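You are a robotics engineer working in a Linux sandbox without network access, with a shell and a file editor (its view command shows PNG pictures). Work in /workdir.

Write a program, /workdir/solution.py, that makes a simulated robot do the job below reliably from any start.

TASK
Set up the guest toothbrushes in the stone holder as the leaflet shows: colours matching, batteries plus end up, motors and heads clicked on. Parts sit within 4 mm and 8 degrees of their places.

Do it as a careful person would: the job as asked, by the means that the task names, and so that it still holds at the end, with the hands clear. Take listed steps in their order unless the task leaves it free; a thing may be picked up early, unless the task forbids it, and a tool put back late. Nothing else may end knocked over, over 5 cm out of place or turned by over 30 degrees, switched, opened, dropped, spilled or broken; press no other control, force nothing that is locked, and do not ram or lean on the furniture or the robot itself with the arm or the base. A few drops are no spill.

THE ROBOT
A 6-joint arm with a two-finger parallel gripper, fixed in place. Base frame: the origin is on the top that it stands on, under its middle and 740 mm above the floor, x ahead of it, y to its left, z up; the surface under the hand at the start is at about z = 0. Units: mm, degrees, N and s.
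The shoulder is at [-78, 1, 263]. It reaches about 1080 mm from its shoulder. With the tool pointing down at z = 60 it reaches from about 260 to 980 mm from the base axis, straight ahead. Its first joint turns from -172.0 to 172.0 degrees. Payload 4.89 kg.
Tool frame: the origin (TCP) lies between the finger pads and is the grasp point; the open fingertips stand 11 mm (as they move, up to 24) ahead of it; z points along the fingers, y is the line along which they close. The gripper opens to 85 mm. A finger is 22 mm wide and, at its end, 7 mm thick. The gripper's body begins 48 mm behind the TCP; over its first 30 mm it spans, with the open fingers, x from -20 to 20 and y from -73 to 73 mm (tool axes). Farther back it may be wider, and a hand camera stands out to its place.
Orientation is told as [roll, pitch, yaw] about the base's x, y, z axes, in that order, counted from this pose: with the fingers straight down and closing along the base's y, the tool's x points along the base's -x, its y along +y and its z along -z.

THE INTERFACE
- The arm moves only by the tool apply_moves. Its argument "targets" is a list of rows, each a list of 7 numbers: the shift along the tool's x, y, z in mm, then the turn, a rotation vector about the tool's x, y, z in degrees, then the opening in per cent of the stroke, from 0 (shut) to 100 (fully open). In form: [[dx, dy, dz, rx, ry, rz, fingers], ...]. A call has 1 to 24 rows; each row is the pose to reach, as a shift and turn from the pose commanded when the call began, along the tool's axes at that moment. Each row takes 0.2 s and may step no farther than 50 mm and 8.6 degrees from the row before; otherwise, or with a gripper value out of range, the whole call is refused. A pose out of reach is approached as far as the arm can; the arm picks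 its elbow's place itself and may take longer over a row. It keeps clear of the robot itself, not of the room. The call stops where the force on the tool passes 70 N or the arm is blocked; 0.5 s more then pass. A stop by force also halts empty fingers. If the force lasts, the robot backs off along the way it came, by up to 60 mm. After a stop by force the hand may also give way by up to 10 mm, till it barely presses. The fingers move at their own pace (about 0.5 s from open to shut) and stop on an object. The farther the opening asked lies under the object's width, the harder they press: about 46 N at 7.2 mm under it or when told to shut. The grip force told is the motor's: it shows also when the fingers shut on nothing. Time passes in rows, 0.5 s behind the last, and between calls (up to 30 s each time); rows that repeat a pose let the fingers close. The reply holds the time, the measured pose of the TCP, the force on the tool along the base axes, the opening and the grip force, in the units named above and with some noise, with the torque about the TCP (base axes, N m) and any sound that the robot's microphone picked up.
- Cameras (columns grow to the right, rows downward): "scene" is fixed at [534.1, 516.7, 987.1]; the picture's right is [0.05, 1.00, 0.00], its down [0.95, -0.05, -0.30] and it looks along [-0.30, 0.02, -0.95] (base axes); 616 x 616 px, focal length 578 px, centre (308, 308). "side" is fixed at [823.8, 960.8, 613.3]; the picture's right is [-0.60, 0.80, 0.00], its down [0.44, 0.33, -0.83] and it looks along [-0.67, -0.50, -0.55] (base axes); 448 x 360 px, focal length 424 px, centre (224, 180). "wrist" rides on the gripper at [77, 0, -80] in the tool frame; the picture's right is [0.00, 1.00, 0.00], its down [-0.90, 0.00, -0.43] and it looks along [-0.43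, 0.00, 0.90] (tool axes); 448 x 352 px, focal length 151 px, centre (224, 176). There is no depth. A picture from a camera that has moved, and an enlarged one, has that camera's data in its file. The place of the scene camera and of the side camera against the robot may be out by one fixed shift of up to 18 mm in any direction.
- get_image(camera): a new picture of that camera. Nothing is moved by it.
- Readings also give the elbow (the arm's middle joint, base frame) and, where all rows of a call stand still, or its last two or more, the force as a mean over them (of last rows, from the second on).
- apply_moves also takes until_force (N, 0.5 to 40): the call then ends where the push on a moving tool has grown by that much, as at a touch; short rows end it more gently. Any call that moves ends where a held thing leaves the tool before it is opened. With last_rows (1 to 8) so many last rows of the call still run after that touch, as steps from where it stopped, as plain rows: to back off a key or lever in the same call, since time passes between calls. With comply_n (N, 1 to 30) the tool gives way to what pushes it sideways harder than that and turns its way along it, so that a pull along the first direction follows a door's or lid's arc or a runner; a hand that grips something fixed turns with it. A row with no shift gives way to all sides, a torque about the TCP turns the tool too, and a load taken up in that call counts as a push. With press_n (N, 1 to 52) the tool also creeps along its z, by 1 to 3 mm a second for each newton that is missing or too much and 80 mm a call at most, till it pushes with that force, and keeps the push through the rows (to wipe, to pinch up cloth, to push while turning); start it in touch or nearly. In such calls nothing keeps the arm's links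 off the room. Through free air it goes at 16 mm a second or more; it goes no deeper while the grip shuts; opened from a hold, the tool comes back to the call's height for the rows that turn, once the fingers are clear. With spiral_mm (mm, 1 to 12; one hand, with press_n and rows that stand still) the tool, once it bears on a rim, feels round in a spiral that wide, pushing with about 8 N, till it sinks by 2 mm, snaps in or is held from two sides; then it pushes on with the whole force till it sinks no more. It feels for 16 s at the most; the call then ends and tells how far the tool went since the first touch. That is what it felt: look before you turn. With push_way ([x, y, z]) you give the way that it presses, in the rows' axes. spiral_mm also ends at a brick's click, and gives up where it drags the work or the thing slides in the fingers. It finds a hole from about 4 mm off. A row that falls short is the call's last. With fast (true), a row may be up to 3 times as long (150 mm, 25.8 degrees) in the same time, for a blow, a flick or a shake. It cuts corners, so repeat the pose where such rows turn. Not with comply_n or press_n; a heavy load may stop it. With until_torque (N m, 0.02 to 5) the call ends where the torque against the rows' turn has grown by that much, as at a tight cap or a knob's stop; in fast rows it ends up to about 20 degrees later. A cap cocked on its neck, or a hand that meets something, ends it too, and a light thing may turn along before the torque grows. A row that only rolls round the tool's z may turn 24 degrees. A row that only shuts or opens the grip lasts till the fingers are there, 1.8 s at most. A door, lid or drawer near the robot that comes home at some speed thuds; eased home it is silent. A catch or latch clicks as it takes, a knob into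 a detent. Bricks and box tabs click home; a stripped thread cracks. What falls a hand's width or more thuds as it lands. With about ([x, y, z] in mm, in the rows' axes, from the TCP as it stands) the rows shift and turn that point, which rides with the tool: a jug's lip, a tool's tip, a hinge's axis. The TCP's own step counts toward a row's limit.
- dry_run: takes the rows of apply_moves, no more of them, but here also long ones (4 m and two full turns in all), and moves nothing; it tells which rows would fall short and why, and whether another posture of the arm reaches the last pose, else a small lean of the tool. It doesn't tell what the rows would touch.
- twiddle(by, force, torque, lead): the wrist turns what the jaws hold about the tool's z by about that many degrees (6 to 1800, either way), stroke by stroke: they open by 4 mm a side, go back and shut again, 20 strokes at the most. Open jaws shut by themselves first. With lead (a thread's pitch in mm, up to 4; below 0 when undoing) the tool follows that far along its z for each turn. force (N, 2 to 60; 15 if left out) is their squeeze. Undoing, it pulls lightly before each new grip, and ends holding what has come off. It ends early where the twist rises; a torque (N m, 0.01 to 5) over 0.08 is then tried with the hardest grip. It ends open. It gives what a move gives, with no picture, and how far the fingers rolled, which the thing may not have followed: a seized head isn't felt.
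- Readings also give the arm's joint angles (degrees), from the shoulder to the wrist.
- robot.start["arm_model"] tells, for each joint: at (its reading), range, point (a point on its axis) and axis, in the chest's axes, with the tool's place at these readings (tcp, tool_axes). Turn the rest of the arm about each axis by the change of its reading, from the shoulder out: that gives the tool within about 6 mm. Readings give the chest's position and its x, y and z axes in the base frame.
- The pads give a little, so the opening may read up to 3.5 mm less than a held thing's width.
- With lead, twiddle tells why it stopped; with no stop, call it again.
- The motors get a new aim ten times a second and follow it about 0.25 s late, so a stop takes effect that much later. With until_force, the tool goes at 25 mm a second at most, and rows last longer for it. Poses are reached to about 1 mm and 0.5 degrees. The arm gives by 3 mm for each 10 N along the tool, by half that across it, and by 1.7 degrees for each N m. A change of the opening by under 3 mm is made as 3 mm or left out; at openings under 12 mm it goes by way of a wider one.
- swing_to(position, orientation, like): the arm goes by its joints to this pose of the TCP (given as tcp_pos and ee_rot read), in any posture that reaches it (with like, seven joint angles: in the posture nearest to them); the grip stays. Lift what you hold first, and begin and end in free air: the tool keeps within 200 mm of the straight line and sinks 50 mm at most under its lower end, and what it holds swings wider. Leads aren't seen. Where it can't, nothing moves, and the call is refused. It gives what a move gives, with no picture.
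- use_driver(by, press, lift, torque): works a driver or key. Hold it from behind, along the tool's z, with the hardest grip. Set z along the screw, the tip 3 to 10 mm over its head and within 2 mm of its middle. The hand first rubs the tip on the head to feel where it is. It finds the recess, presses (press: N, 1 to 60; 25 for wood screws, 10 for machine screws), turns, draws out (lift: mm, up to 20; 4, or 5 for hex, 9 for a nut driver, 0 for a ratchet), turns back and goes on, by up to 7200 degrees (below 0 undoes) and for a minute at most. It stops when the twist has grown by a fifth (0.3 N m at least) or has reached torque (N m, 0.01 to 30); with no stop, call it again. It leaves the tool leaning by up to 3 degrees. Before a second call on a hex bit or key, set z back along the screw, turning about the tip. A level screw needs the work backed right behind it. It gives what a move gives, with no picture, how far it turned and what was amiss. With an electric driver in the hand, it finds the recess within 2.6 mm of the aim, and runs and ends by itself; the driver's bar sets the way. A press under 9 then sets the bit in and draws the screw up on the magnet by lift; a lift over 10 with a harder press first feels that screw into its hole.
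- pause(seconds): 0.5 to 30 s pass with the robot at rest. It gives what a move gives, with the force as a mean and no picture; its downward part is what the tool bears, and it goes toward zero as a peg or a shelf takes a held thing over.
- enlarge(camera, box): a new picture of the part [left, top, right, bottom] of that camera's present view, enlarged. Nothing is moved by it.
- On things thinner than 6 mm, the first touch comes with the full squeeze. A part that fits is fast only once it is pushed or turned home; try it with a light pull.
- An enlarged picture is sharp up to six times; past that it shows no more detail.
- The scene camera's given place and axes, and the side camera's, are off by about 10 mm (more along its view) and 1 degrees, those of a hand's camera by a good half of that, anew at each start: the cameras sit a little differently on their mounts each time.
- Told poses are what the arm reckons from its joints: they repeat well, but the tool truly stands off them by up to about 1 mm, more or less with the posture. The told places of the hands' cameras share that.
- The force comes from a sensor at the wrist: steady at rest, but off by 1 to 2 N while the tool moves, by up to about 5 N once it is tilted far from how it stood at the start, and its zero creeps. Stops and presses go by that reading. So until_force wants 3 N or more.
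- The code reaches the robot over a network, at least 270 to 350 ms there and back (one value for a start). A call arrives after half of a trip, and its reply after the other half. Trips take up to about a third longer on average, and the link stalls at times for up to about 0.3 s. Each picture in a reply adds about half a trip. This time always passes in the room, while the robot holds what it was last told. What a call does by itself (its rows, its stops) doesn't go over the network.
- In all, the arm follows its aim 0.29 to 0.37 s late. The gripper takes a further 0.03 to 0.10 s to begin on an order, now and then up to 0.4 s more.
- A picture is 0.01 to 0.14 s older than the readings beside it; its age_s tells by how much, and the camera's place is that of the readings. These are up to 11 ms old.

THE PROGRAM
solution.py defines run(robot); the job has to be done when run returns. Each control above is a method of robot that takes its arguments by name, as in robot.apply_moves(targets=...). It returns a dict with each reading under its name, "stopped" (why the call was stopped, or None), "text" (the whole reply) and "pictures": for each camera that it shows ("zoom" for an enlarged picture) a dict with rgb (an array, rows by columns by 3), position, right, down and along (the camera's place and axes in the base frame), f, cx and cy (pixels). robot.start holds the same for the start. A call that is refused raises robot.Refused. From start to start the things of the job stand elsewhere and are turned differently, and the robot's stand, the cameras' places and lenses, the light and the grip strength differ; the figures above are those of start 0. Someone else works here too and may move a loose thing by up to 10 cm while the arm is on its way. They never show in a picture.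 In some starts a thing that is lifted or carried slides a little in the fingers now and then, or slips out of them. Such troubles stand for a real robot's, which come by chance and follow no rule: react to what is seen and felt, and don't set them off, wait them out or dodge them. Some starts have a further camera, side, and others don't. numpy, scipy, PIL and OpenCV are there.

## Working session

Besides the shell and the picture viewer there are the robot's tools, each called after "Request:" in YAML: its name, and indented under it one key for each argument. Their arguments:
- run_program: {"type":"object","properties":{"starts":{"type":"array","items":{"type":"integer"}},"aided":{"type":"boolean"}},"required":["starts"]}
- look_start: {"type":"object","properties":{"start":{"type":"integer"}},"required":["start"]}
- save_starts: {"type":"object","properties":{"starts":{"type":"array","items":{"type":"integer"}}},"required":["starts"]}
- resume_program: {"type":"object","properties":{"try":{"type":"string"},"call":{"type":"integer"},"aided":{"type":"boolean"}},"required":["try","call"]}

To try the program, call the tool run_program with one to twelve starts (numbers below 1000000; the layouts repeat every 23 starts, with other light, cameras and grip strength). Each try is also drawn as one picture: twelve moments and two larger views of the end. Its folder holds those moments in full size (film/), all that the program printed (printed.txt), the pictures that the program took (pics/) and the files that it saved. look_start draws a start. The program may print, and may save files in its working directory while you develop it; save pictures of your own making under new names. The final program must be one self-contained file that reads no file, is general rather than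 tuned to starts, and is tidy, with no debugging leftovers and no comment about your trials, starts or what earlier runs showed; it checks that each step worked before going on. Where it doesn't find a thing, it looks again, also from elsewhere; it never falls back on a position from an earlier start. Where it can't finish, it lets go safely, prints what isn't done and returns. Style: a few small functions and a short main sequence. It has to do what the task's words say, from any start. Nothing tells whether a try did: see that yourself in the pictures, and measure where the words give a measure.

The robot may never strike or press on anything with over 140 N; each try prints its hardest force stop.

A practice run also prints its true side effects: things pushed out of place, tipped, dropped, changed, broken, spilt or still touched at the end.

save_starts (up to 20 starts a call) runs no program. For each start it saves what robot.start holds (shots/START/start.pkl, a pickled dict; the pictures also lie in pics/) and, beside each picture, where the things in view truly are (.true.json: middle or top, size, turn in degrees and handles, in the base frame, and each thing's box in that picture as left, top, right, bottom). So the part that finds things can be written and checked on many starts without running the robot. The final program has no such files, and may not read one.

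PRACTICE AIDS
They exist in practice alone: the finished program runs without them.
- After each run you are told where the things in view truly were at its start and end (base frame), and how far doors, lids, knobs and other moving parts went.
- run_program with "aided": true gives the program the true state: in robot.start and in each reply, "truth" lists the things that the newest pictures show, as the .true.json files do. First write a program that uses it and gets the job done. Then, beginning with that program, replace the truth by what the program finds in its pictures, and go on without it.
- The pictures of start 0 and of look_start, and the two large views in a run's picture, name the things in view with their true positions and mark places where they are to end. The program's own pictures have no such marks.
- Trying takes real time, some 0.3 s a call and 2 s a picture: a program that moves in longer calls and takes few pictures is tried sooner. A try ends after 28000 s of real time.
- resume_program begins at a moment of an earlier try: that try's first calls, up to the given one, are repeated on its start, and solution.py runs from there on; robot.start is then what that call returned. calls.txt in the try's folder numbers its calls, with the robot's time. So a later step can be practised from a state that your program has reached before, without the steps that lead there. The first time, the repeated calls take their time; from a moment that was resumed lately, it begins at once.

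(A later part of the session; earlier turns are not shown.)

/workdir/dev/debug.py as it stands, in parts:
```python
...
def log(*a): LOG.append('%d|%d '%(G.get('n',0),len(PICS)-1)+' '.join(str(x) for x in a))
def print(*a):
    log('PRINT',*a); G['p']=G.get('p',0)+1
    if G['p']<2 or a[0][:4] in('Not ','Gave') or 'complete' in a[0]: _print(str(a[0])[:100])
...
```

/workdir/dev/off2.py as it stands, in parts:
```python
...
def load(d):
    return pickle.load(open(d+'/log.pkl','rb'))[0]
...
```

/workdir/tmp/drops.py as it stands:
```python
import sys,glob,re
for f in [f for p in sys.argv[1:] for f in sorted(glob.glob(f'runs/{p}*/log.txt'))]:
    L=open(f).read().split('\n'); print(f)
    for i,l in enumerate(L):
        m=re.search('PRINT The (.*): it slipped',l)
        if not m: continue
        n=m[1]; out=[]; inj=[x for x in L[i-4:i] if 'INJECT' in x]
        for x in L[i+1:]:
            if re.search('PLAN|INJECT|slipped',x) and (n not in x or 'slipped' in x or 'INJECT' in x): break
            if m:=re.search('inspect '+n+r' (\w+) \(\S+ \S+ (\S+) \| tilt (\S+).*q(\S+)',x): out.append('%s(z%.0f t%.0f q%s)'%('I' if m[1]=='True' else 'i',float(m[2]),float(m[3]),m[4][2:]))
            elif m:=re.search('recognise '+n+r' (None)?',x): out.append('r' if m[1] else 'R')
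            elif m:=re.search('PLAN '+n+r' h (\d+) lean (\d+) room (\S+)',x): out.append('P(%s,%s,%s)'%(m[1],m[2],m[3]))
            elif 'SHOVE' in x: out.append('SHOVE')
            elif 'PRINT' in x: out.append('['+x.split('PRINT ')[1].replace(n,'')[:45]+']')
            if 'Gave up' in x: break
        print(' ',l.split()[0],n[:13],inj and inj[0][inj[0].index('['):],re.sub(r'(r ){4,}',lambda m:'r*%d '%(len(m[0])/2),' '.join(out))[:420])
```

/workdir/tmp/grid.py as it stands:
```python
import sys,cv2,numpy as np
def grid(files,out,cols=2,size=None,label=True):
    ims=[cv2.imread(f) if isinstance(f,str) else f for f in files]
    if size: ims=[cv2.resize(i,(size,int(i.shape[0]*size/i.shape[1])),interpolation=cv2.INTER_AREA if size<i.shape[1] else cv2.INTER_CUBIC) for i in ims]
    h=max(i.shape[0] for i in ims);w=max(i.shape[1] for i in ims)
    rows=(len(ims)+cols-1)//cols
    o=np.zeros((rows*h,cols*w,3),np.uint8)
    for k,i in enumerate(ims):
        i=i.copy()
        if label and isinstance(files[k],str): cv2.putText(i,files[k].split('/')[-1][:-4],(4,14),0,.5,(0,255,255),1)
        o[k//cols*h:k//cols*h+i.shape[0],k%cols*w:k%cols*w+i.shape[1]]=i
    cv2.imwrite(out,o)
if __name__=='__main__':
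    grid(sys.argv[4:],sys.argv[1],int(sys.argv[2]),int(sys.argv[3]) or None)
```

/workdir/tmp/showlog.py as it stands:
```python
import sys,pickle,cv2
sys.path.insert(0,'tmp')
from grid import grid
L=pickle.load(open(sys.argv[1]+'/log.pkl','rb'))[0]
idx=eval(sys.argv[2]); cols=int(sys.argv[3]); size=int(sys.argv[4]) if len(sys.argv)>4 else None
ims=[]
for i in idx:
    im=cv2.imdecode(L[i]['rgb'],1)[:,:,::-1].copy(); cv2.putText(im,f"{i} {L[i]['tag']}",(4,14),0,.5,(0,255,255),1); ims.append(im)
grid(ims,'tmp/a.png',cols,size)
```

Request:
run_program:
  starts: [100,101,102,103,104,105,106,107,108,109,110,111]

```text
start 100: the program ran to its end; ended at 1181 s after 778 calls; force stops 0; side effects: none; picture: runs/025_start100/film.png
truly, at the start (base frame, mm): stone holder middle [318.0, 418.0, 19.0], turned 102.0 degrees; brush handle middle [33.0, 568.0, 34.0], turned 28.0 degrees; battery middle [377.0, 857.0, 25.0], turned 148.0 degrees; brush handle middle [81.0, 318.0, 34.0], turned -67.0 degrees; battery middle [135.0, 904.0, 25.0], turned -94.0 degrees; travel toothpaste middle [122.0, 519.0, 49.0], turned 96.0 degrees; rinsing cup middle [360.0, 658.0, 38.0], turned -5.0 degrees; brush motor middle [166.0, 284.0, 14.0], turned 148.0 degrees; brush head middle [189.0, 799.0, 58.0], turned 102.0 degrees; brush motor middle [192.0, 456.0, 14.0], turned -124.0 degrees; brush head middle [180.0, 844.0, 58.0], turned 102.0 degrees
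truly, at the end (base frame, mm): stone holder middle [318.0, 418.0, 19.0], turned 102.0 degrees; brush handle middle [338.0, 330.0, 42.0], turned -19.0 degrees; battery middle [338.0, 331.0, 63.0], turned 44.0 degrees; brush handle middle [326.0, 387.0, 42.0], turned -65.0 degrees; battery middle [325.0, 386.0, 63.0], turned 145.0 degrees; travel toothpaste middle [314.0, 440.0, 71.0], turned 102.0 degrees; rinsing cup middle [301.0, 497.0, 60.0], turned -3.0 degrees; brush motor middle [338.0, 330.0, 111.0], turned 103.0 degrees; brush head middle [340.0, 331.0, 178.0], turned 102.0 degrees; brush motor middle [326.0, 387.0, 111.0], turned 103.0 degrees; brush head middle [328.0, 387.0, 178.0], turned 102.0 degrees; leaflet middle [-137.0, 549.0, 133.0], turned 91.0 degrees; peg block middle [192.0, 777.0, 16.0], turned 102.0 degrees
The teal motor: it slipped out of the fingers.
The set is complete.

start 101: the program ran to its end; ended at 1005 s after 646 calls; force stops 0; side effects: none; picture: runs/025_start101/film.png
truly, at the start (base frame, mm): stone holder middle [136.0, 454.0, 19.0], turned -104.0 degrees; brush handle middle [325.0, 374.0, 34.0], turned 98.0 degrees; battery middle [90.0, 783.0, 25.0], turned -8.0 degrees; brush handle middle [330.0, 503.0, 34.0], turned 88.0 degrees; battery middle [351.0, 663.0, 25.0], turned -74.0 degrees; travel toothpaste middle [166.0, 901.0, 49.0], turned -122.0 degrees; rinsing cup middle [79.0, 713.0, 38.0], turned 160.0 degrees; brush motor middle [218.0, 286.0, 14.0], turned 2.0 degrees; brush head middle [183.0, 789.0, 58.0], turned 87.0 degrees; brush motor middle [363.0, 288.0, 14.0], turned -157.0 degrees; brush head middle [185.0, 835.0, 58.0], turned 87.0 degrees; leaflet middle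 [-100.0, 486.0, 133.0], turned 84.0 degrees
truly, at the end (base frame, mm): stone holder middle [136.0, 454.0, 19.0], turned -104.0 degrees; brush handle middle [158.0, 542.0, 42.0], turned 99.0 degrees; battery middle [158.0, 541.0, 63.0], turned -54.0 degrees; brush handle middle [144.0, 486.0, 42.0], turned 101.0 degrees; battery middle [144.0, 486.0, 63.0], turned -101.0 degrees; travel toothpaste middle [131.0, 433.0, 71.0], turned -105.0 degrees; rinsing cup middle [115.0, 375.0, 60.0], turned 104.0 degrees; brush motor middle [158.0, 542.0, 111.0], turned -103.0 degrees; brush head middle [156.0, 542.0, 178.0], turned -104.0 degrees; brush motor middle [144.0, 486.0, 111.0], turned -101.0 degrees; brush head middle [142.0, 486.0, 178.0], turned -103.0 degrees; leaflet middle [-100.0, 486.0, 133.0], turned 84.0 degrees; peg block middle [179.0, 766.0, 16.0], turned 87.0 degrees
The set is complete.

start 102: the program ran to its end; ended at 1032 s after 670 calls; force stops 0; side effects: none; picture: runs/025_start102/film.png
truly, at the start (base frame, mm): stone holder middle [182.0, 554.0, 19.0], turned -10.0 degrees; brush handle middle [375.0, 470.0, 34.0], turned -125.0 degrees; battery middle [409.0, 588.0, 25.0], turned -156.0 degrees; brush handle middle [161.0, 358.0, 34.0], turned -156.0 degrees; battery middle [328.0, 888.0, 25.0], turned -154.0 degrees; travel toothpaste middle [165.0, 437.0, 49.0], turned 22.0 degrees; rinsing cup middle [27.0, 710.0, 38.0], turned 45.0 degrees; brush motor middle [312.0, 313.0, 14.0], turned -9.0 degrees; brush head middle [239.0, 832.0, 58.0], turned 76.0 degrees; brush motor middle [262.0, 421.0, 14.0], turned 30.0 degrees; brush head middle [250.0, 877.0, 58.0], turned 76.0 degrees; leaflet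 middle [-89.0, 427.0, 133.0], turned 94.0 degrees
truly, at the end (base frame, mm): stone holder middle [182.0, 554.0, 19.0], turned -10.0 degrees; brush handle middle [93.0, 569.0, 42.0], turned -82.0 degrees; battery middle [150.0, 560.0, 63.0], turned -140.0 degrees; brush handle middle [150.0, 560.0, 42.0], turned -162.0 degrees; battery middle [93.0, 569.0, 63.0], turned 146.0 degrees; travel toothpaste middle [204.0, 549.0, 71.0], turned -11.0 degrees; rinsing cup middle [262.0, 540.0, 60.0], turned -3.0 degrees; brush motor middle [93.0, 569.0, 111.0], turned -13.0 degrees; brush head middle [93.0, 567.0, 178.0], turned -11.0 degrees; brush motor middle [150.0, 560.0, 111.0], turned -13.0 degrees; brush head middle [150.0, 558.0, 178.0], turned -12.0 degrees; leaflet middle [-89.0, 427.0, 133.0], turned 94.0 degrees; peg block middle [232.0, 811.0, 16.0], turned 76.0 degrees
The set is complete.

start 103: the program ran to its end; ended at 997 s after 620 calls; force stops 0; side effects: none; picture: runs/025_start103/film.png
truly, at the start (base frame, mm): stone holder middle [180.0, 370.0, 19.0], turned 180.0 degrees; brush handle middle [261.0, 471.0, 34.0], turned -67.0 degrees; battery middle [4.0, 600.0, 25.0], turned -121.0 degrees; brush handle middle [396.0, 391.0, 34.0], turned 34.0 degrees; battery middle [314.0, 855.0, 25.0], turned 95.0 degrees; travel toothpaste middle [367.0, 779.0, 49.0], turned -141.0 degrees; rinsing cup middle [290.0, 644.0, 38.0], turned 39.0 degrees; brush motor middle [21.0, 524.0, 14.0], turned 30.0 degrees; brush head middle [110.0, 719.0, 58.0], turned 59.0 degrees; brush motor middle [59.0, 472.0, 14.0], turned 55.0 degrees; brush head middle [134.0, 759.0, 58.0], turned 59.0 degrees
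truly, at the end (base frame, mm): stone holder middle [180.0, 370.0, 19.0], turned 180.0 degrees; brush handle middle [271.0, 370.0, 42.0], turned -79.0 degrees; battery middle [271.0, 371.0, 63.0], turned 170.0 degrees; brush handle middle [213.0, 370.0, 42.0], turned 73.0 degrees; battery middle [213.0, 371.0, 63.0], turned 122.0 degrees; travel toothpaste middle [158.0, 371.0, 71.0], turned 179.0 degrees; rinsing cup middle [99.0, 370.0, 60.0], turned 66.0 degrees; brush motor middle [271.0, 370.0, 111.0], turned 178.0 degrees; brush head middle [271.0, 372.0, 178.0], turned 179.0 degrees; brush motor middle [213.0, 370.0, 111.0], turned 179.0 degrees; brush head middle [213.0, 373.0, 178.0], turned 179.0 degrees; leaflet middle [-153.0, 519.0, 133.0], turned 86.0 degrees; peg block middle [97.0, 701.0, 16.0], turned 59.0 degrees
The set is complete.

start 104: the program ran to its end; ended at 1141 s after 711 calls; force stops 0; side effects: none; picture: runs/025_start104/film.png
truly, at the start (base frame, mm): stone holder middle [470.0, -136.0, 19.0], turned 40.0 degrees; brush handle middle [236.0, -140.0, 34.0], turned -167.0 degrees; battery middle [438.0, -292.0, 25.0], turned -166.0 degrees; brush handle middle [458.0, 32.0, 34.0], turned 122.0 degrees; battery middle [676.0, -330.0, 25.0], turned -90.0 degrees; travel toothpaste middle [877.0, -410.0, 49.0], turned -63.0 degrees; rinsing cup middle [923.0, -270.0, 38.0], turned 0.0 degrees; brush motor middle [497.0, -255.0, 14.0], turned 144.0 degrees; brush head middle [775.0, -265.0, 58.0], turned -34.0 degrees; brush motor middle [598.0, -214.0, 14.0], turned 147.0 degrees; brush head middle [813.0, -290.0, 58.0], turned -34.0 degrees; leaflet middle [799.0, -20.0, 133.0], turned -52.0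 degrees
truly, at the end (base frame, mm): stone holder middle [470.0, -136.0, 19.0], turned 40.0 degrees; brush handle middle [401.0, -193.0, 42.0], turned -117.0 degrees; battery middle [401.0, -193.0, 63.0], turned -169.0 degrees; brush handle middle [445.0, -157.0, 42.0], turned 89.0 degrees; battery middle [445.0, -157.0, 63.0], turned -52.0 degrees; travel toothpaste middle [487.0, -122.0, 71.0], turned -140.0 degrees; rinsing cup middle [532.0, -83.0, 60.0], turned -74.0 degrees; brush motor middle [401.0, -193.0, 111.0], turned 41.0 degrees; brush head middle [403.0, -195.0, 178.0], turned 40.0 degrees; brush motor middle [445.0, -157.0, 111.0], turned 41.0 degrees; brush head middle [446.0, -159.0, 178.0], turned 39.0 degrees; peg block middle [757.0, -250.0, 16.0], turned -34.0 degrees; leaflet middle [799.0, -20.0, 133.0], turned -52.0 degrees
The set is complete.

start 105: the program ran to its end; ended at 1054 s after 694 calls; force stops 0; side effects: none; picture: runs/025_start105/film.png
truly, at the start (base frame, mm): stone holder middle [496.0, -182.0, 19.0], turned -6.0 degrees; brush handle middle [664.0, -233.0, 34.0], turned 10.0 degrees; battery middle [740.0, -231.0, 25.0], turned 51.0 degrees; brush handle middle [331.0, -281.0, 34.0], turned -126.0 degrees; battery middle [424.0, -246.0, 25.0], turned 24.0 degrees; travel toothpaste middle [514.0, -75.0, 49.0], turned -151.0 degrees; rinsing cup middle [777.0, -380.0, 38.0], turned -73.0 degrees; brush motor middle [374.0, -78.0, 14.0], turned 145.0 degrees; brush head middle [764.0, -130.0, 58.0], turned -13.0 degrees; brush motor middle [413.0, -355.0, 14.0], turned -118.0 degrees; brush head middle [809.0, -140.0, 58.0], turned -13.0 degrees; leaflet middle [581.0, 139.0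, 133.0], turned -4.0 degrees
truly, at the end (base frame, mm): stone holder middle [496.0, -182.0, 19.0], turned -6.0 degrees; brush handle middle [407.0, -174.0, 42.0], turned 16.0 degrees; battery middle [464.0, -179.0, 63.0], turned 48.0 degrees; brush handle middle [465.0, -179.0, 42.0], turned -116.0 degrees; battery middle [407.0, -174.0, 63.0], turned 20.0 degrees; travel toothpaste middle [518.0, -184.0, 71.0], turned 174.0 degrees; rinsing cup middle [576.0, -190.0, 60.0], turned -114.0 degrees; brush motor middle [407.0, -174.0, 111.0], turned -6.0 degrees; brush head middle [407.0, -176.0, 178.0], turned -6.0 degrees; brush motor middle [465.0, -179.0, 111.0], turned -6.0 degrees; brush head middle [464.0, -182.0, 178.0], turned -6.0 degrees; leaflet middle [581.0, 139.0, 133.0], turned -4.0 degrees; peg block middle [742.0, -123.0, 16.0], turned -13.0 degrees
The set is complete.

start 106: the program ran to its end; ended at 1086 s after 723 calls; force stops 0; side effects: none; picture: runs/025_start106/film.png
truly, at the start (base frame, mm): stone holder middle [144.0, 506.0, 19.0], turned -5.0 degrees; brush handle middle [178.0, 242.0, 34.0], turned -130.0 degrees; battery middle [-2.0, 618.0, 25.0], turned -70.0 degrees; brush handle middle [108.0, 277.0, 34.0], turned -79.0 degrees; battery middle [308.0, 537.0, 25.0], turned 36.0 degrees; travel toothpaste middle [16.0, 707.0, 49.0], turned 110.0 degrees; rinsing cup middle [301.0, 853.0, 38.0], turned -88.0 degrees; brush motor middle [217.0, 74.0, 14.0], turned -87.0 degrees; brush head middle [113.0, 698.0, 58.0], turned 72.0 degrees; brush motor middle [64.0, 375.0, 14.0], turned -129.0 degrees; brush head middle [128.0, 741.0, 58.0], turned 72.0 degrees; peg block middle [104.0,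 677.0, 16.0], turned 72.0 degrees; leaflet middle [-142.0, 476.0, 133.0], turned 92.0 degrees
truly, at the end (base frame, mm): stone holder middle [144.0, 506.0, 19.0], turned -5.0 degrees; brush handle middle [55.0, 514.0, 42.0], turned -138.0 degrees; battery middle [113.0, 509.0, 63.0], turned -91.0 degrees; brush handle middle [112.0, 509.0, 42.0], turned -104.0 degrees; battery middle [55.0, 514.0, 63.0], turned 38.0 degrees; travel toothpaste middle [167.0, 503.0, 71.0], turned 175.0 degrees; rinsing cup middle [225.0, 498.0, 60.0], turned -155.0 degrees; brush motor middle [55.0, 514.0, 111.0], turned -5.0 degrees; brush head middle [54.0, 512.0, 178.0], turned -6.0 degrees; brush motor middle [112.0, 509.0, 111.0], turned -3.0 degrees; brush head middle [112.0, 507.0, 178.0], turned -5.0 degrees; peg block middle [104.0, 677.0, 16.0], turned 72.0 degrees; leaflet middle [-142.0, 476.0, 133.0], turned 92.0 degrees
The teal motor: there is no room to grip or push it.
The set is complete.

start 107: the program ran to its end; ended at 1241 s after 774 calls; force stops 0; side effects: none; picture: runs/025_start107/film.png
truly, at the start (base frame, mm): stone holder middle [331.0, 637.0, 19.0], turned 151.0 degrees; brush handle middle [205.0, 501.0, 34.0], turned -73.0 degrees; battery middle [145.0, 869.0, 25.0], turned -101.0 degrees; brush handle middle [312.0, 376.0, 34.0], turned -176.0 degrees; battery middle [320.0, 768.0, 25.0], turned 99.0 degrees; travel toothpaste middle [93.0, 548.0, 49.0], turned 68.0 degrees; rinsing cup middle [3.0, 676.0, 38.0], turned 154.0 degrees; brush motor middle [199.0, 351.0, 14.0], turned -51.0 degrees; brush head middle [139.0, 760.0, 58.0], turned 104.0 degrees; brush motor middle [326.0, 214.0, 14.0], turned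 89.0 degrees; brush head middle [128.0, 805.0, 58.0], turned 104.0 degrees; leaflet middle [-132.0, 393.0, 133.0], turned 78.0 degrees
truly, at the end (base frame, mm): stone holder middle [331.0, 637.0, 19.0], turned 151.0 degrees; brush handle middle [410.0, 594.0, 42.0], turned -98.0 degrees; battery middle [410.0, 594.0, 63.0], turned 126.0 degrees; brush handle middle [360.0, 622.0, 42.0], turned 167.0 degrees; battery middle [359.0, 622.0, 63.0], turned 70.0 degrees; travel toothpaste middle [311.0, 647.0, 71.0], turned -29.0 degrees; rinsing cup middle [261.0, 676.0, 60.0], turned 122.0 degrees; brush motor middle [410.0, 594.0, 111.0], turned 150.0 degrees; brush head middle [411.0, 596.0, 178.0], turned 152.0 degrees; brush motor middle [360.0, 622.0, 111.0], turned 151.0 degrees; brush head middle [361.0, 624.0, 178.0], turned 152.0 degrees; peg block middle [143.0, 737.0, 16.0], turned 104.0 degrees
The orange motor: it slipped out of the fingers.
The set is complete.

start 108: the program ran to its end; ended at 1207 s after 745 calls; force stops 0; side effects: none; picture: runs/025_start108/film.png
truly, at the start (base frame, mm): stone holder middle [326.0, 644.0, 19.0], turned -136.0 degrees; brush handle middle [370.0, 287.0, 34.0], turned -118.0 degrees; battery middle [149.0, 500.0, 25.0], turned -81.0 degrees; brush handle middle [110.0, 325.0, 34.0], turned 69.0 degrees; battery middle [303.0, 938.0, 25.0], turned 77.0 degrees; travel toothpaste middle [160.0, 667.0, 49.0], turned 105.0 degrees; rinsing cup middle [394.0, 836.0, 38.0], turned 52.0 degrees; brush motor middle [240.0, 384.0, 14.0], turned 73.0 degrees; brush head middle [128.0, 823.0, 58.0], turned 94.0 degrees; brush motor middle [385.0, 487.0, 14.0], turned -27.0 degrees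; brush head middle [125.0, 869.0, 58.0], turned 94.0 degrees; leaflet middle [-68.0, 623.0, 133.0], turned 115.0 degrees
truly, at the end (base frame, mm): stone holder middle [326.0, 644.0, 19.0], turned -136.0 degrees; brush handle middle [390.0, 707.0, 42.0], turned -45.0 degrees; battery middle [390.0, 707.0, 63.0], turned -144.0 degrees; brush handle middle [349.0, 667.0, 42.0], turned 127.0 degrees; battery middle [349.0, 667.0, 63.0], turned 8.0 degrees; travel toothpaste middle [309.0, 629.0, 71.0], turned 48.0 degrees; rinsing cup middle [269.0, 587.0, 60.0], turned 97.0 degrees; brush motor middle [390.0, 707.0, 111.0], turned -135.0 degrees; brush head middle [388.0, 709.0, 178.0], turned -135.0 degrees; brush motor middle [349.0, 667.0, 111.0], turned -135.0 degrees; brush head middle [347.0, 668.0, 178.0], turned -136.0 degrees; peg block middle [127.0, 800.0, 16.0], turned 94.0 degrees; leaflet middle [-68.0, 623.0, 133.0], turned 115.0 degrees
The orange motor: it slipped out of the fingers.
The set is complete.

start 109: the program ran to its end; ended at 1175 s after 758 calls; force stops 0; side effects: none; picture: runs/025_start109/film.png
truly, at the start (base frame, mm): stone holder middle [121.0, 541.0, 19.0], turned -142.0 degrees; brush handle middle [-98.0, 334.0, 34.0], turned -129.0 degrees; battery middle [259.0, 540.0, 25.0], turned 87.0 degrees; brush handle middle [192.0, 422.0, 34.0], turned -61.0 degrees; battery middle [194.0, 684.0, 25.0], turned 140.0 degrees; travel toothpaste middle [461.0, 624.0, 49.0], turned 63.0 degrees; rinsing cup middle [173.0, 754.0, 38.0], turned -110.0 degrees; brush motor middle [-73.0, 541.0, 14.0], turned -83.0 degrees; brush head middle [338.0, 735.0, 58.0], turned 23.0 degrees; brush motor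 middle [-102.0, 451.0, 14.0], turned 71.0 degrees; brush head middle [380.0, 753.0, 58.0], turned 23.0 degrees; leaflet middle [-103.0, 763.0, 133.0], turned 43.0 degrees
truly, at the end (base frame, mm): stone holder middle [121.0, 541.0, 19.0], turned -142.0 degrees; brush handle middle [192.0, 597.0, 42.0], turned 175.0 degrees; battery middle [147.0, 562.0, 63.0], turned 94.0 degrees; brush handle middle [147.0, 562.0, 42.0], turned -65.0 degrees; battery middle [192.0, 597.0, 63.0], turned 120.0 degrees; travel toothpaste middle [104.0, 529.0, 71.0], turned 38.0 degrees; rinsing cup middle [58.0, 492.0, 60.0], turned -112.0 degrees; brush motor middle [192.0, 597.0, 111.0], turned -142.0 degrees; brush head middle [191.0, 599.0, 178.0], turned -143.0 degrees; brush motor middle [147.0, 562.0, 111.0], turned -145.0 degrees; brush head middle [145.0, 563.0, 178.0], turned -142.0 degrees; peg block middle [316.0, 729.0, 16.0], turned 23.0 degrees; leaflet middle [-103.0, 763.0, 133.0], turned 43.0 degrees
The orange motor: it slipped out of the fingers.
The set is complete.

start 110: the program ran to its end; ended at 1062 s after 682 calls; force stops 0; side effects: none; picture: runs/025_start110/film.png
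truly, at the start (base frame, mm): stone holder middle [402.0, 458.0, 19.0], turned -121.0 degrees; brush handle middle [274.0, 267.0, 34.0], turned -115.0 degrees; battery middle [362.0, 804.0, 25.0], turned -150.0 degrees; brush handle middle [478.0, 151.0, 34.0], turned 138.0 degrees; battery middle [480.0, 724.0, 25.0], turned 57.0 degrees; travel toothpaste middle [323.0, 697.0, 49.0], turned -102.0 degrees; rinsing cup middle [52.0, 819.0, 38.0], turned 21.0 degrees; brush motor middle [368.0, 192.0, 14.0], turned -27.0 degrees; brush head middle [209.0, 680.0, 58.0], turned 98.0 degrees; brush motor middle [166.0, 382.0, 14.0], turned -68.0 degrees; brush head middle [203.0, 725.0, 58.0], turned 98.0 degrees; leaflet middle [-32.0, 435.0, 133.0], turned 85.0 degrees; peg block middle [210.0, 657.0, 16.0], turned 98.0 degrees
truly, at the end (base frame, mm): stone holder middle [402.0, 458.0, 19.0], turned -121.0 degrees; brush handle middle [449.0, 535.0, 42.0], turned -149.0 degrees; battery middle [418.0, 485.0, 63.0], turned -115.0 degrees; brush handle middle [419.0, 485.0, 42.0], turned 151.0 degrees; battery middle [449.0, 535.0, 63.0], turned 20.0 degrees; travel toothpaste middle [390.0, 439.0, 71.0], turned -121.0 degrees; rinsing cup middle [361.0, 389.0, 60.0], turned -38.0 degrees; brush motor middle [449.0, 535.0, 111.0], turned -122.0 degrees; brush head middle [447.0, 536.0, 178.0], turned -121.0 degrees; brush motor middle [419.0, 485.0, 111.0], turned -122.0 degrees; brush head middle [417.0, 487.0, 178.0], turned -121.0 degrees; leaflet middle [-32.0, 435.0, 133.0], turned 85.0 degrees; peg block middle [210.0, 656.0, 16.0], turned 98.0 degrees
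The set is complete.

start 111: the program ran to its end; ended at 1068 s after 713 calls; force stops 0; side effects: none; picture: runs/025_start111/film.png
truly, at the start (base frame, mm): stone holder middle [179.0, 460.0, 19.0], turned 82.0 degrees; brush handle middle [65.0, 573.0, 34.0], turned -4.0 degrees; battery middle [310.0, 819.0, 25.0], turned 70.0 degrees; brush handle middle [299.0, 526.0, 34.0], turned -3.0 degrees; battery middle [197.0, 621.0, 25.0], turned -48.0 degrees; travel toothpaste middle [5.0, 526.0, 49.0], turned -67.0 degrees; rinsing cup middle [86.0, 887.0, 38.0], turned -124.0 degrees; brush motor middle [77.0, 383.0, 14.0], turned -99.0 degrees; brush head middle [76.0, 735.0, 58.0], turned 93.0 degrees; brush motor middle [11.0, 383.0, 14.0], turned -80.0 degrees; brush head middle [74.0, 781.0, 58.0], turned 93.0 degrees; leaflet middle [-162.0, 341.0, 133.0], turned 97.0 degrees
truly, at the end (base frame, mm): stone holder middle [179.0, 460.0, 19.0], turned 82.0 degrees; brush handle middle [167.0, 371.0, 42.0], turned 3.0 degrees; battery middle [167.0, 371.0, 63.0], turned -24.0 degrees; brush handle middle [175.0, 429.0, 42.0], turned -23.0 degrees; battery middle [175.0, 428.0, 63.0], turned -57.0 degrees; travel toothpaste middle [182.0, 482.0, 71.0], turned -98.0 degrees; rinsing cup middle [191.0, 540.0, 60.0], turned -171.0 degrees; brush motor middle [167.0, 371.0, 111.0], turned 81.0 degrees; brush head middle [169.0, 371.0, 178.0], turned 82.0 degrees; brush motor middle [175.0, 429.0, 111.0], turned 83.0 degrees; brush head middle [177.0, 428.0, 178.0], turned 83.0 degrees; peg block middle [75.0, 712.0, 16.0], turned 93.0 degrees; leaflet middle [-162.0, 341.0, 133.0], turned 97.0 degrees
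The set is complete.
```

```bash
cd /workdir; cp -r src tmp/src_v25; grep -h PRINT runs/025_*/log.txt | cut -d' ' -f3- | sort | uniq -c; grep -n "teal motor" runs/025_start106/log.txt | grep -v track | cut -c1-170; python3 tmp/drops.py 025; tail -qn1 runs/025_*/log.txt
```

```text
      3 The orange motor: it slipped out of the fingers.
     12 The set is complete.
      2 The teal motor: it is no longer where it was.
      1 The teal motor: it slipped out of the fingers.
      1 The teal motor: there is no room to grip or push it.
11:49|26 recognise teal motor (213.9 117.6 14.2 | tilt 90.6 yaw -86.9) 0.89 
59:247|81 inspect teal motor True (214.6 119.0 14.0 | tilt 91.1 yaw -87.2) q0.80 
64:251|81 PLAN none teal motor
65:251|81 PRINT The teal motor: there is no room to grip or push it.
67:258|83 inspect teal motor True (215.4 118.8 14.6 | tilt 90.9 yaw -87.1) q0.86 
68:259|83 PLAN teal motor h 85 lean 135 room 16.8 14.1 goal (232.4 596.7 14.1 | tilt 90.0 yaw 106.0)
70:263|84 PRINT The teal motor: it is no longer where it was.
71:271|86 inspect teal motor True (215.3 119.0 14.1 | tilt 90.9 yaw -87.3) q0.79 
72:272|86 PLAN teal motor h 85 lean 135 room 12.8 17.9 goal (220.8 595.0 14.1 | tilt 90.0 yaw 91.0)
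74:277|87 PRINT The teal motor: it is no longer where it was.
75:284|89 inspect teal motor True (215.4 118.9 14.6 | tilt 91.0 yaw -87.2) q0.91 
76:285|89 PLAN teal motor h 20 lean 120 room 14.4 12.6 goal (209.1 596.3 14.1 | tilt 90.0 yaw 76.0)
83:316|95 inspect teal motor True (215.5 594.8 14.1 | tilt 91.2 yaw 76.7) q0.87 
84:318|96 PLAN teal motor h 20 lean 50 room 20.0 20.0 goal (220.0 640.0 0.0 | tilt 0.0 yaw 150.0)
91:354|104 inspect teal motor True (220.1 639.6 0.0 | tilt 0.0 yaw -10.7) q0.89 
92:356|105 PLAN teal motor h 45 lean 0 room 20.0 17.7 goal (54.5 514.5 66.0 | tilt 0.0 yaw -5.2)
101:392|113 inspect teal motor True (54.5 514.7 66.2 | tilt 0.6 yaw -3.1) q0.79 
166:689|176 inspect teal motor True (54.7 514.3 66.2 | tilt 0.1 yaw -3.5) q0.82 
runs/025_start100/log.txt
  359|128 teal motor [] R I(z14 t91 q90) P(20,50,20.0) I(z0 t0 q88) P(45,0,20.0) I(z66 t0 q81)
runs/025_start101/log.txt
runs/025_start102/log.txt
runs/025_start103/log.txt
runs/025_start104/log.txt
runs/025_start105/log.txt
runs/025_start106/log.txt
runs/025_start107/log.txt
  440|117 orange motor [] R I(z14 t91 q88) P(20,50,20.0) I(z0 t0 q88) P(45,0,20.0) I(z66 t0 q77)
runs/025_start108/log.txt
  374|105 orange motor [] R I(z14 t91 q84) P(20,50,20.0) I(z0 t0 q85) P(45,0,20.0) I(z66 t0 q79)
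runs/025_start109/log.txt
  368|107 orange motor [] R I(z14 t91 q85) P(20,90,20.0) I(z14 t91 q88) P(20,40,20.0) i(z0 t0 q80) I(z0 t0 q81) P(45,0,20.0) I(z66 t0 q77)
runs/025_start110/log.txt
runs/025_start111/log.txt
778|215 cpu 138 wall 1104
646|172 cpu 124 wall 949
670|174 cpu 120 wall 938
620|152 cpu 114 wall 905
711|194 cpu 124 wall 1039
694|176 cpu 123 wall 982
723|185 cpu 123 wall 974
774|190 cpu 146 wall 1075
745|187 cpu 128 wall 1081
758|192 cpu 131 wall 1033
682|181 cpu 120 wall 957
713|191 cpu 125 wall 985
```

View /workdir/runs/025_start106/film.png

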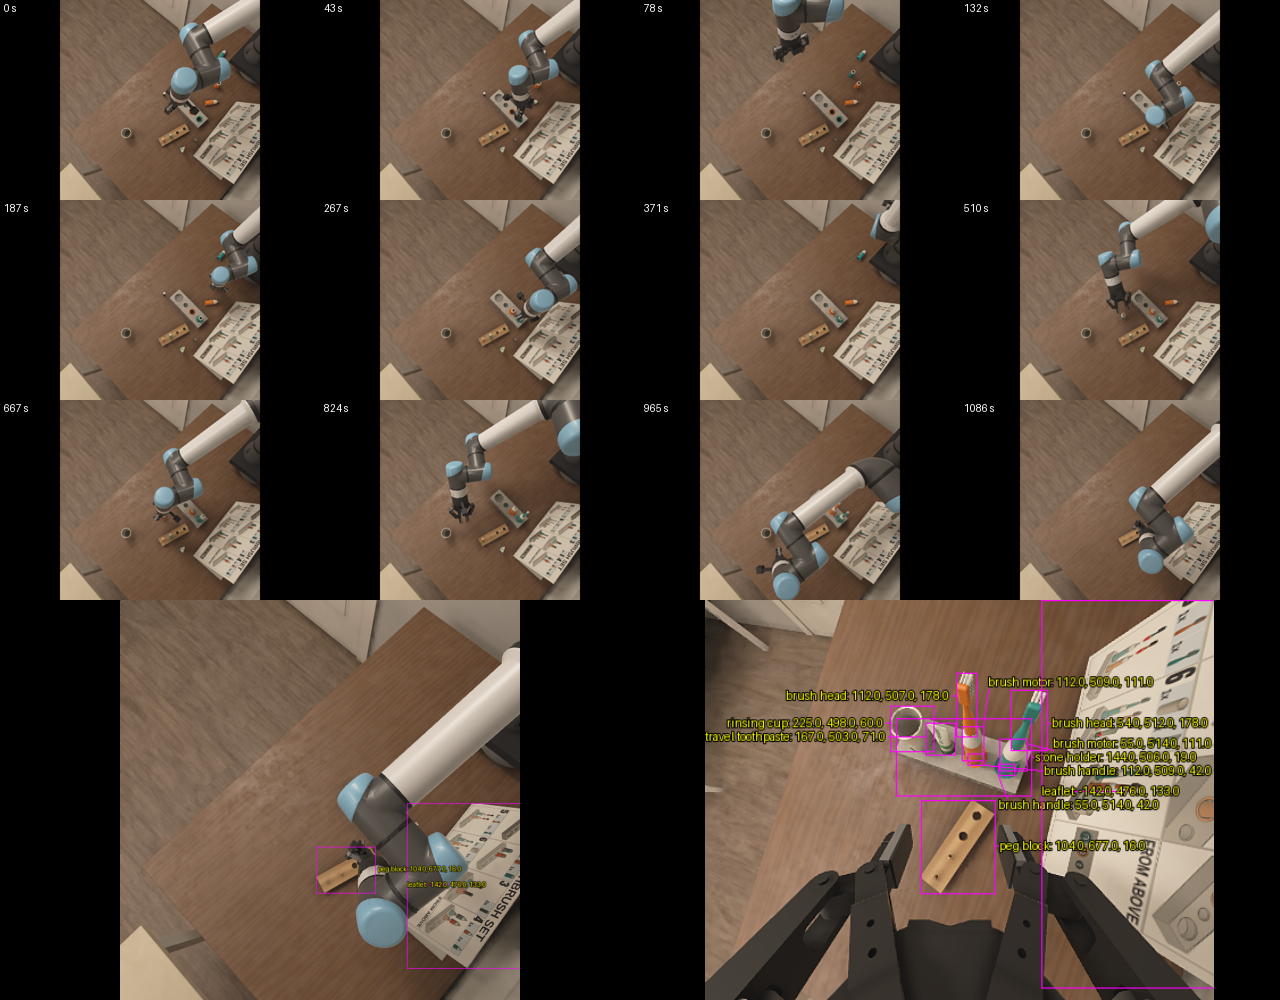

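```bash
cd /workdir && sed -n 59,83p runs/025_start106/log.txt | cut -c1-200; grep -n "teal motor" runs/023_start14/log.txt | head -6 | cut -c1-170; python3 - <<'E'
import pickle
P,C=pickle.load(open('runs/025_start106/log.pkl','rb'))
for i,c in enumerate(C):
    if c[0]=='dry_run' and 245<i<290: print(i,str(c[2])[:500])
E
python3 tmp/showlog.py runs/025_start106 "[80,81,84,87,90,91]" 3 448
```

```text
247|81 inspect teal motor True (214.6 119.0 14.0 | tilt 91.1 yaw -87.2) q0.80 
248|81  SHORT dry_run row 1 (row 1: the arm would meet the robot's body; short by 13.0 mm and 0.0 degrees; another posture of the ar
249|81  SHORT dry_run row 1, 2 (row 1: the arm would meet the robot's body; short by 51.0 mm and 0.0 degrees; another posture of the
250|81  SHORT dry_run row 1, 2, 3 (row 1: the arm would meet the robot's body; short by 52.0 mm and 0.0 degrees; another posture of 
251|81  SHORT dry_run row 1, 2 (row 1: the arm would meet the robot's body; short by 13.0 mm and 0.0 degrees; another posture of the
251|81 PLAN none teal motor
251|81 PRINT The teal motor: there is no room to grip or push it.
252|81  SHORT apply_moves row 2 (row 2: the arm would meet the robot's body; short by 22.0 mm and 0.0 degrees)
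258|83 inspect teal motor True (215.4 118.8 14.6 | tilt 90.9 yaw -87.1) q0.86 
259|83 PLAN teal motor h 85 lean 135 room 16.8 14.1 goal (232.4 596.7 14.1 | tilt 90.0 yaw 106.0)
263|84  track teal motor (215.4 118.8 14.6 | tilt 90.9 yaw -87.1) q0.00 
263|84 PRINT The teal motor: it is no longer where it was.
271|86 inspect teal motor True (215.3 119.0 14.1 | tilt 90.9 yaw -87.3) q0.79 
272|86 PLAN teal motor h 85 lean 135 room 12.8 17.9 goal (220.8 595.0 14.1 | tilt 90.0 yaw 91.0)
277|87  track teal motor (215.3 119.0 14.1 | tilt 90.9 yaw -87.3) q0.00 
277|87 PRINT The teal motor: it is no longer where it was.
284|89 inspect teal motor True (215.4 118.9 14.6 | tilt 91.0 yaw -87.2) q0.91 
285|89 PLAN teal motor h 20 lean 120 room 14.4 12.6 goal (209.1 596.3 14.1 | tilt 90.0 yaw 76.0)
288|90  track teal motor (215.0 118.7 14.6 | tilt 91.0 yaw -87.0) q0.91 
290|91  track teal motor (214.7 118.5 14.6 | tilt 91.0 yaw -87.0) q0.91 
298|91  took 28.1 34.7 [22.1  0.1 12.2] [-49.7  -0.2  28.5]
304|93  held shift 0.4 [22.3 -0.1 11.9] [-49.8   0.3  28.4] 28.1 [89, 89, 64] 89 
306|93  stop stopped in row 5: touch pos None [207.1, 611.4, 34.8] [-0.1, 0.8, 0.8] 28.1
306|93  let go (209.3 596.9 14.2 | tilt 90.2 yaw 76.3) [-0.1, 0.8, 0.8]
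316|95 inspect teal motor True (215.5 594.8 14.1 | tilt 91.2 yaw 76.7) q0.87 
12:47|27 recognise teal motor (214.8 118.8 14.1 | tilt 90.8 yaw -86.9) 0.87 err [-0.2 -0.1 -0.5] yaw -87.0 tilt 91
73:280|93 inspect teal motor True (215.1 119.3 13.9 | tilt 90.9 yaw -87.2) q0.85 err [-0.2  0.3 -0.7] yaw -87.0 tilt 91
74:281|93 PLAN teal motor h 85 lean 120 room 19.6 12.6 goal (181.4 616.8 14.1 | tilt 90.0 yaw 31.0)
75:286|94  track teal motor (214.5 118.8 13.9 | tilt 90.9 yaw -87.1) q0.88 err [-0.7 -0.1 -0.7] yaw -87.0 tilt 91
76:288|95  track teal motor (214.8 118.9 13.9 | tilt 90.9 yaw -87.0) q0.89 err [-0.3 -0.1 -0.7] yaw -87.0 tilt 91
78:294|95 INJECT teal motor f 0.22 (225.1 170.1 61.6 | tilt 91.5 yaw -86.6) [ 110.9 -326.9   61.6]
247 {'stopped': None, 'would fall short': "row 1 (row 1: the arm would meet the robot's body; short by 13.0 mm and 0.0 degrees; another posture of the arm reaches the last pose)"}
248 {'stopped': None, 'would fall short': "row 1, 2 (row 1: the arm would meet the robot's body; short by 51.0 mm and 0.0 degrees; another posture of the arm reaches the last pose)"}
249 {'stopped': None, 'would fall short': "row 1, 2, 3 (row 1: the arm would meet the robot's body; short by 52.0 mm and 0.0 degrees; another posture of the arm reaches the last pose)"}
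250 {'stopped': None, 'would fall short': "row 1, 2 (row 1: the arm would meet the robot's body; short by 13.0 mm and 0.0 degrees; another posture of the arm reaches the last pose)"}
258 {'stopped': None, 'every row is in reach': ''}
271 {'stopped': None, 'every row is in reach': ''}
284 {'stopped': None, 'every row is in reach': ''}
```

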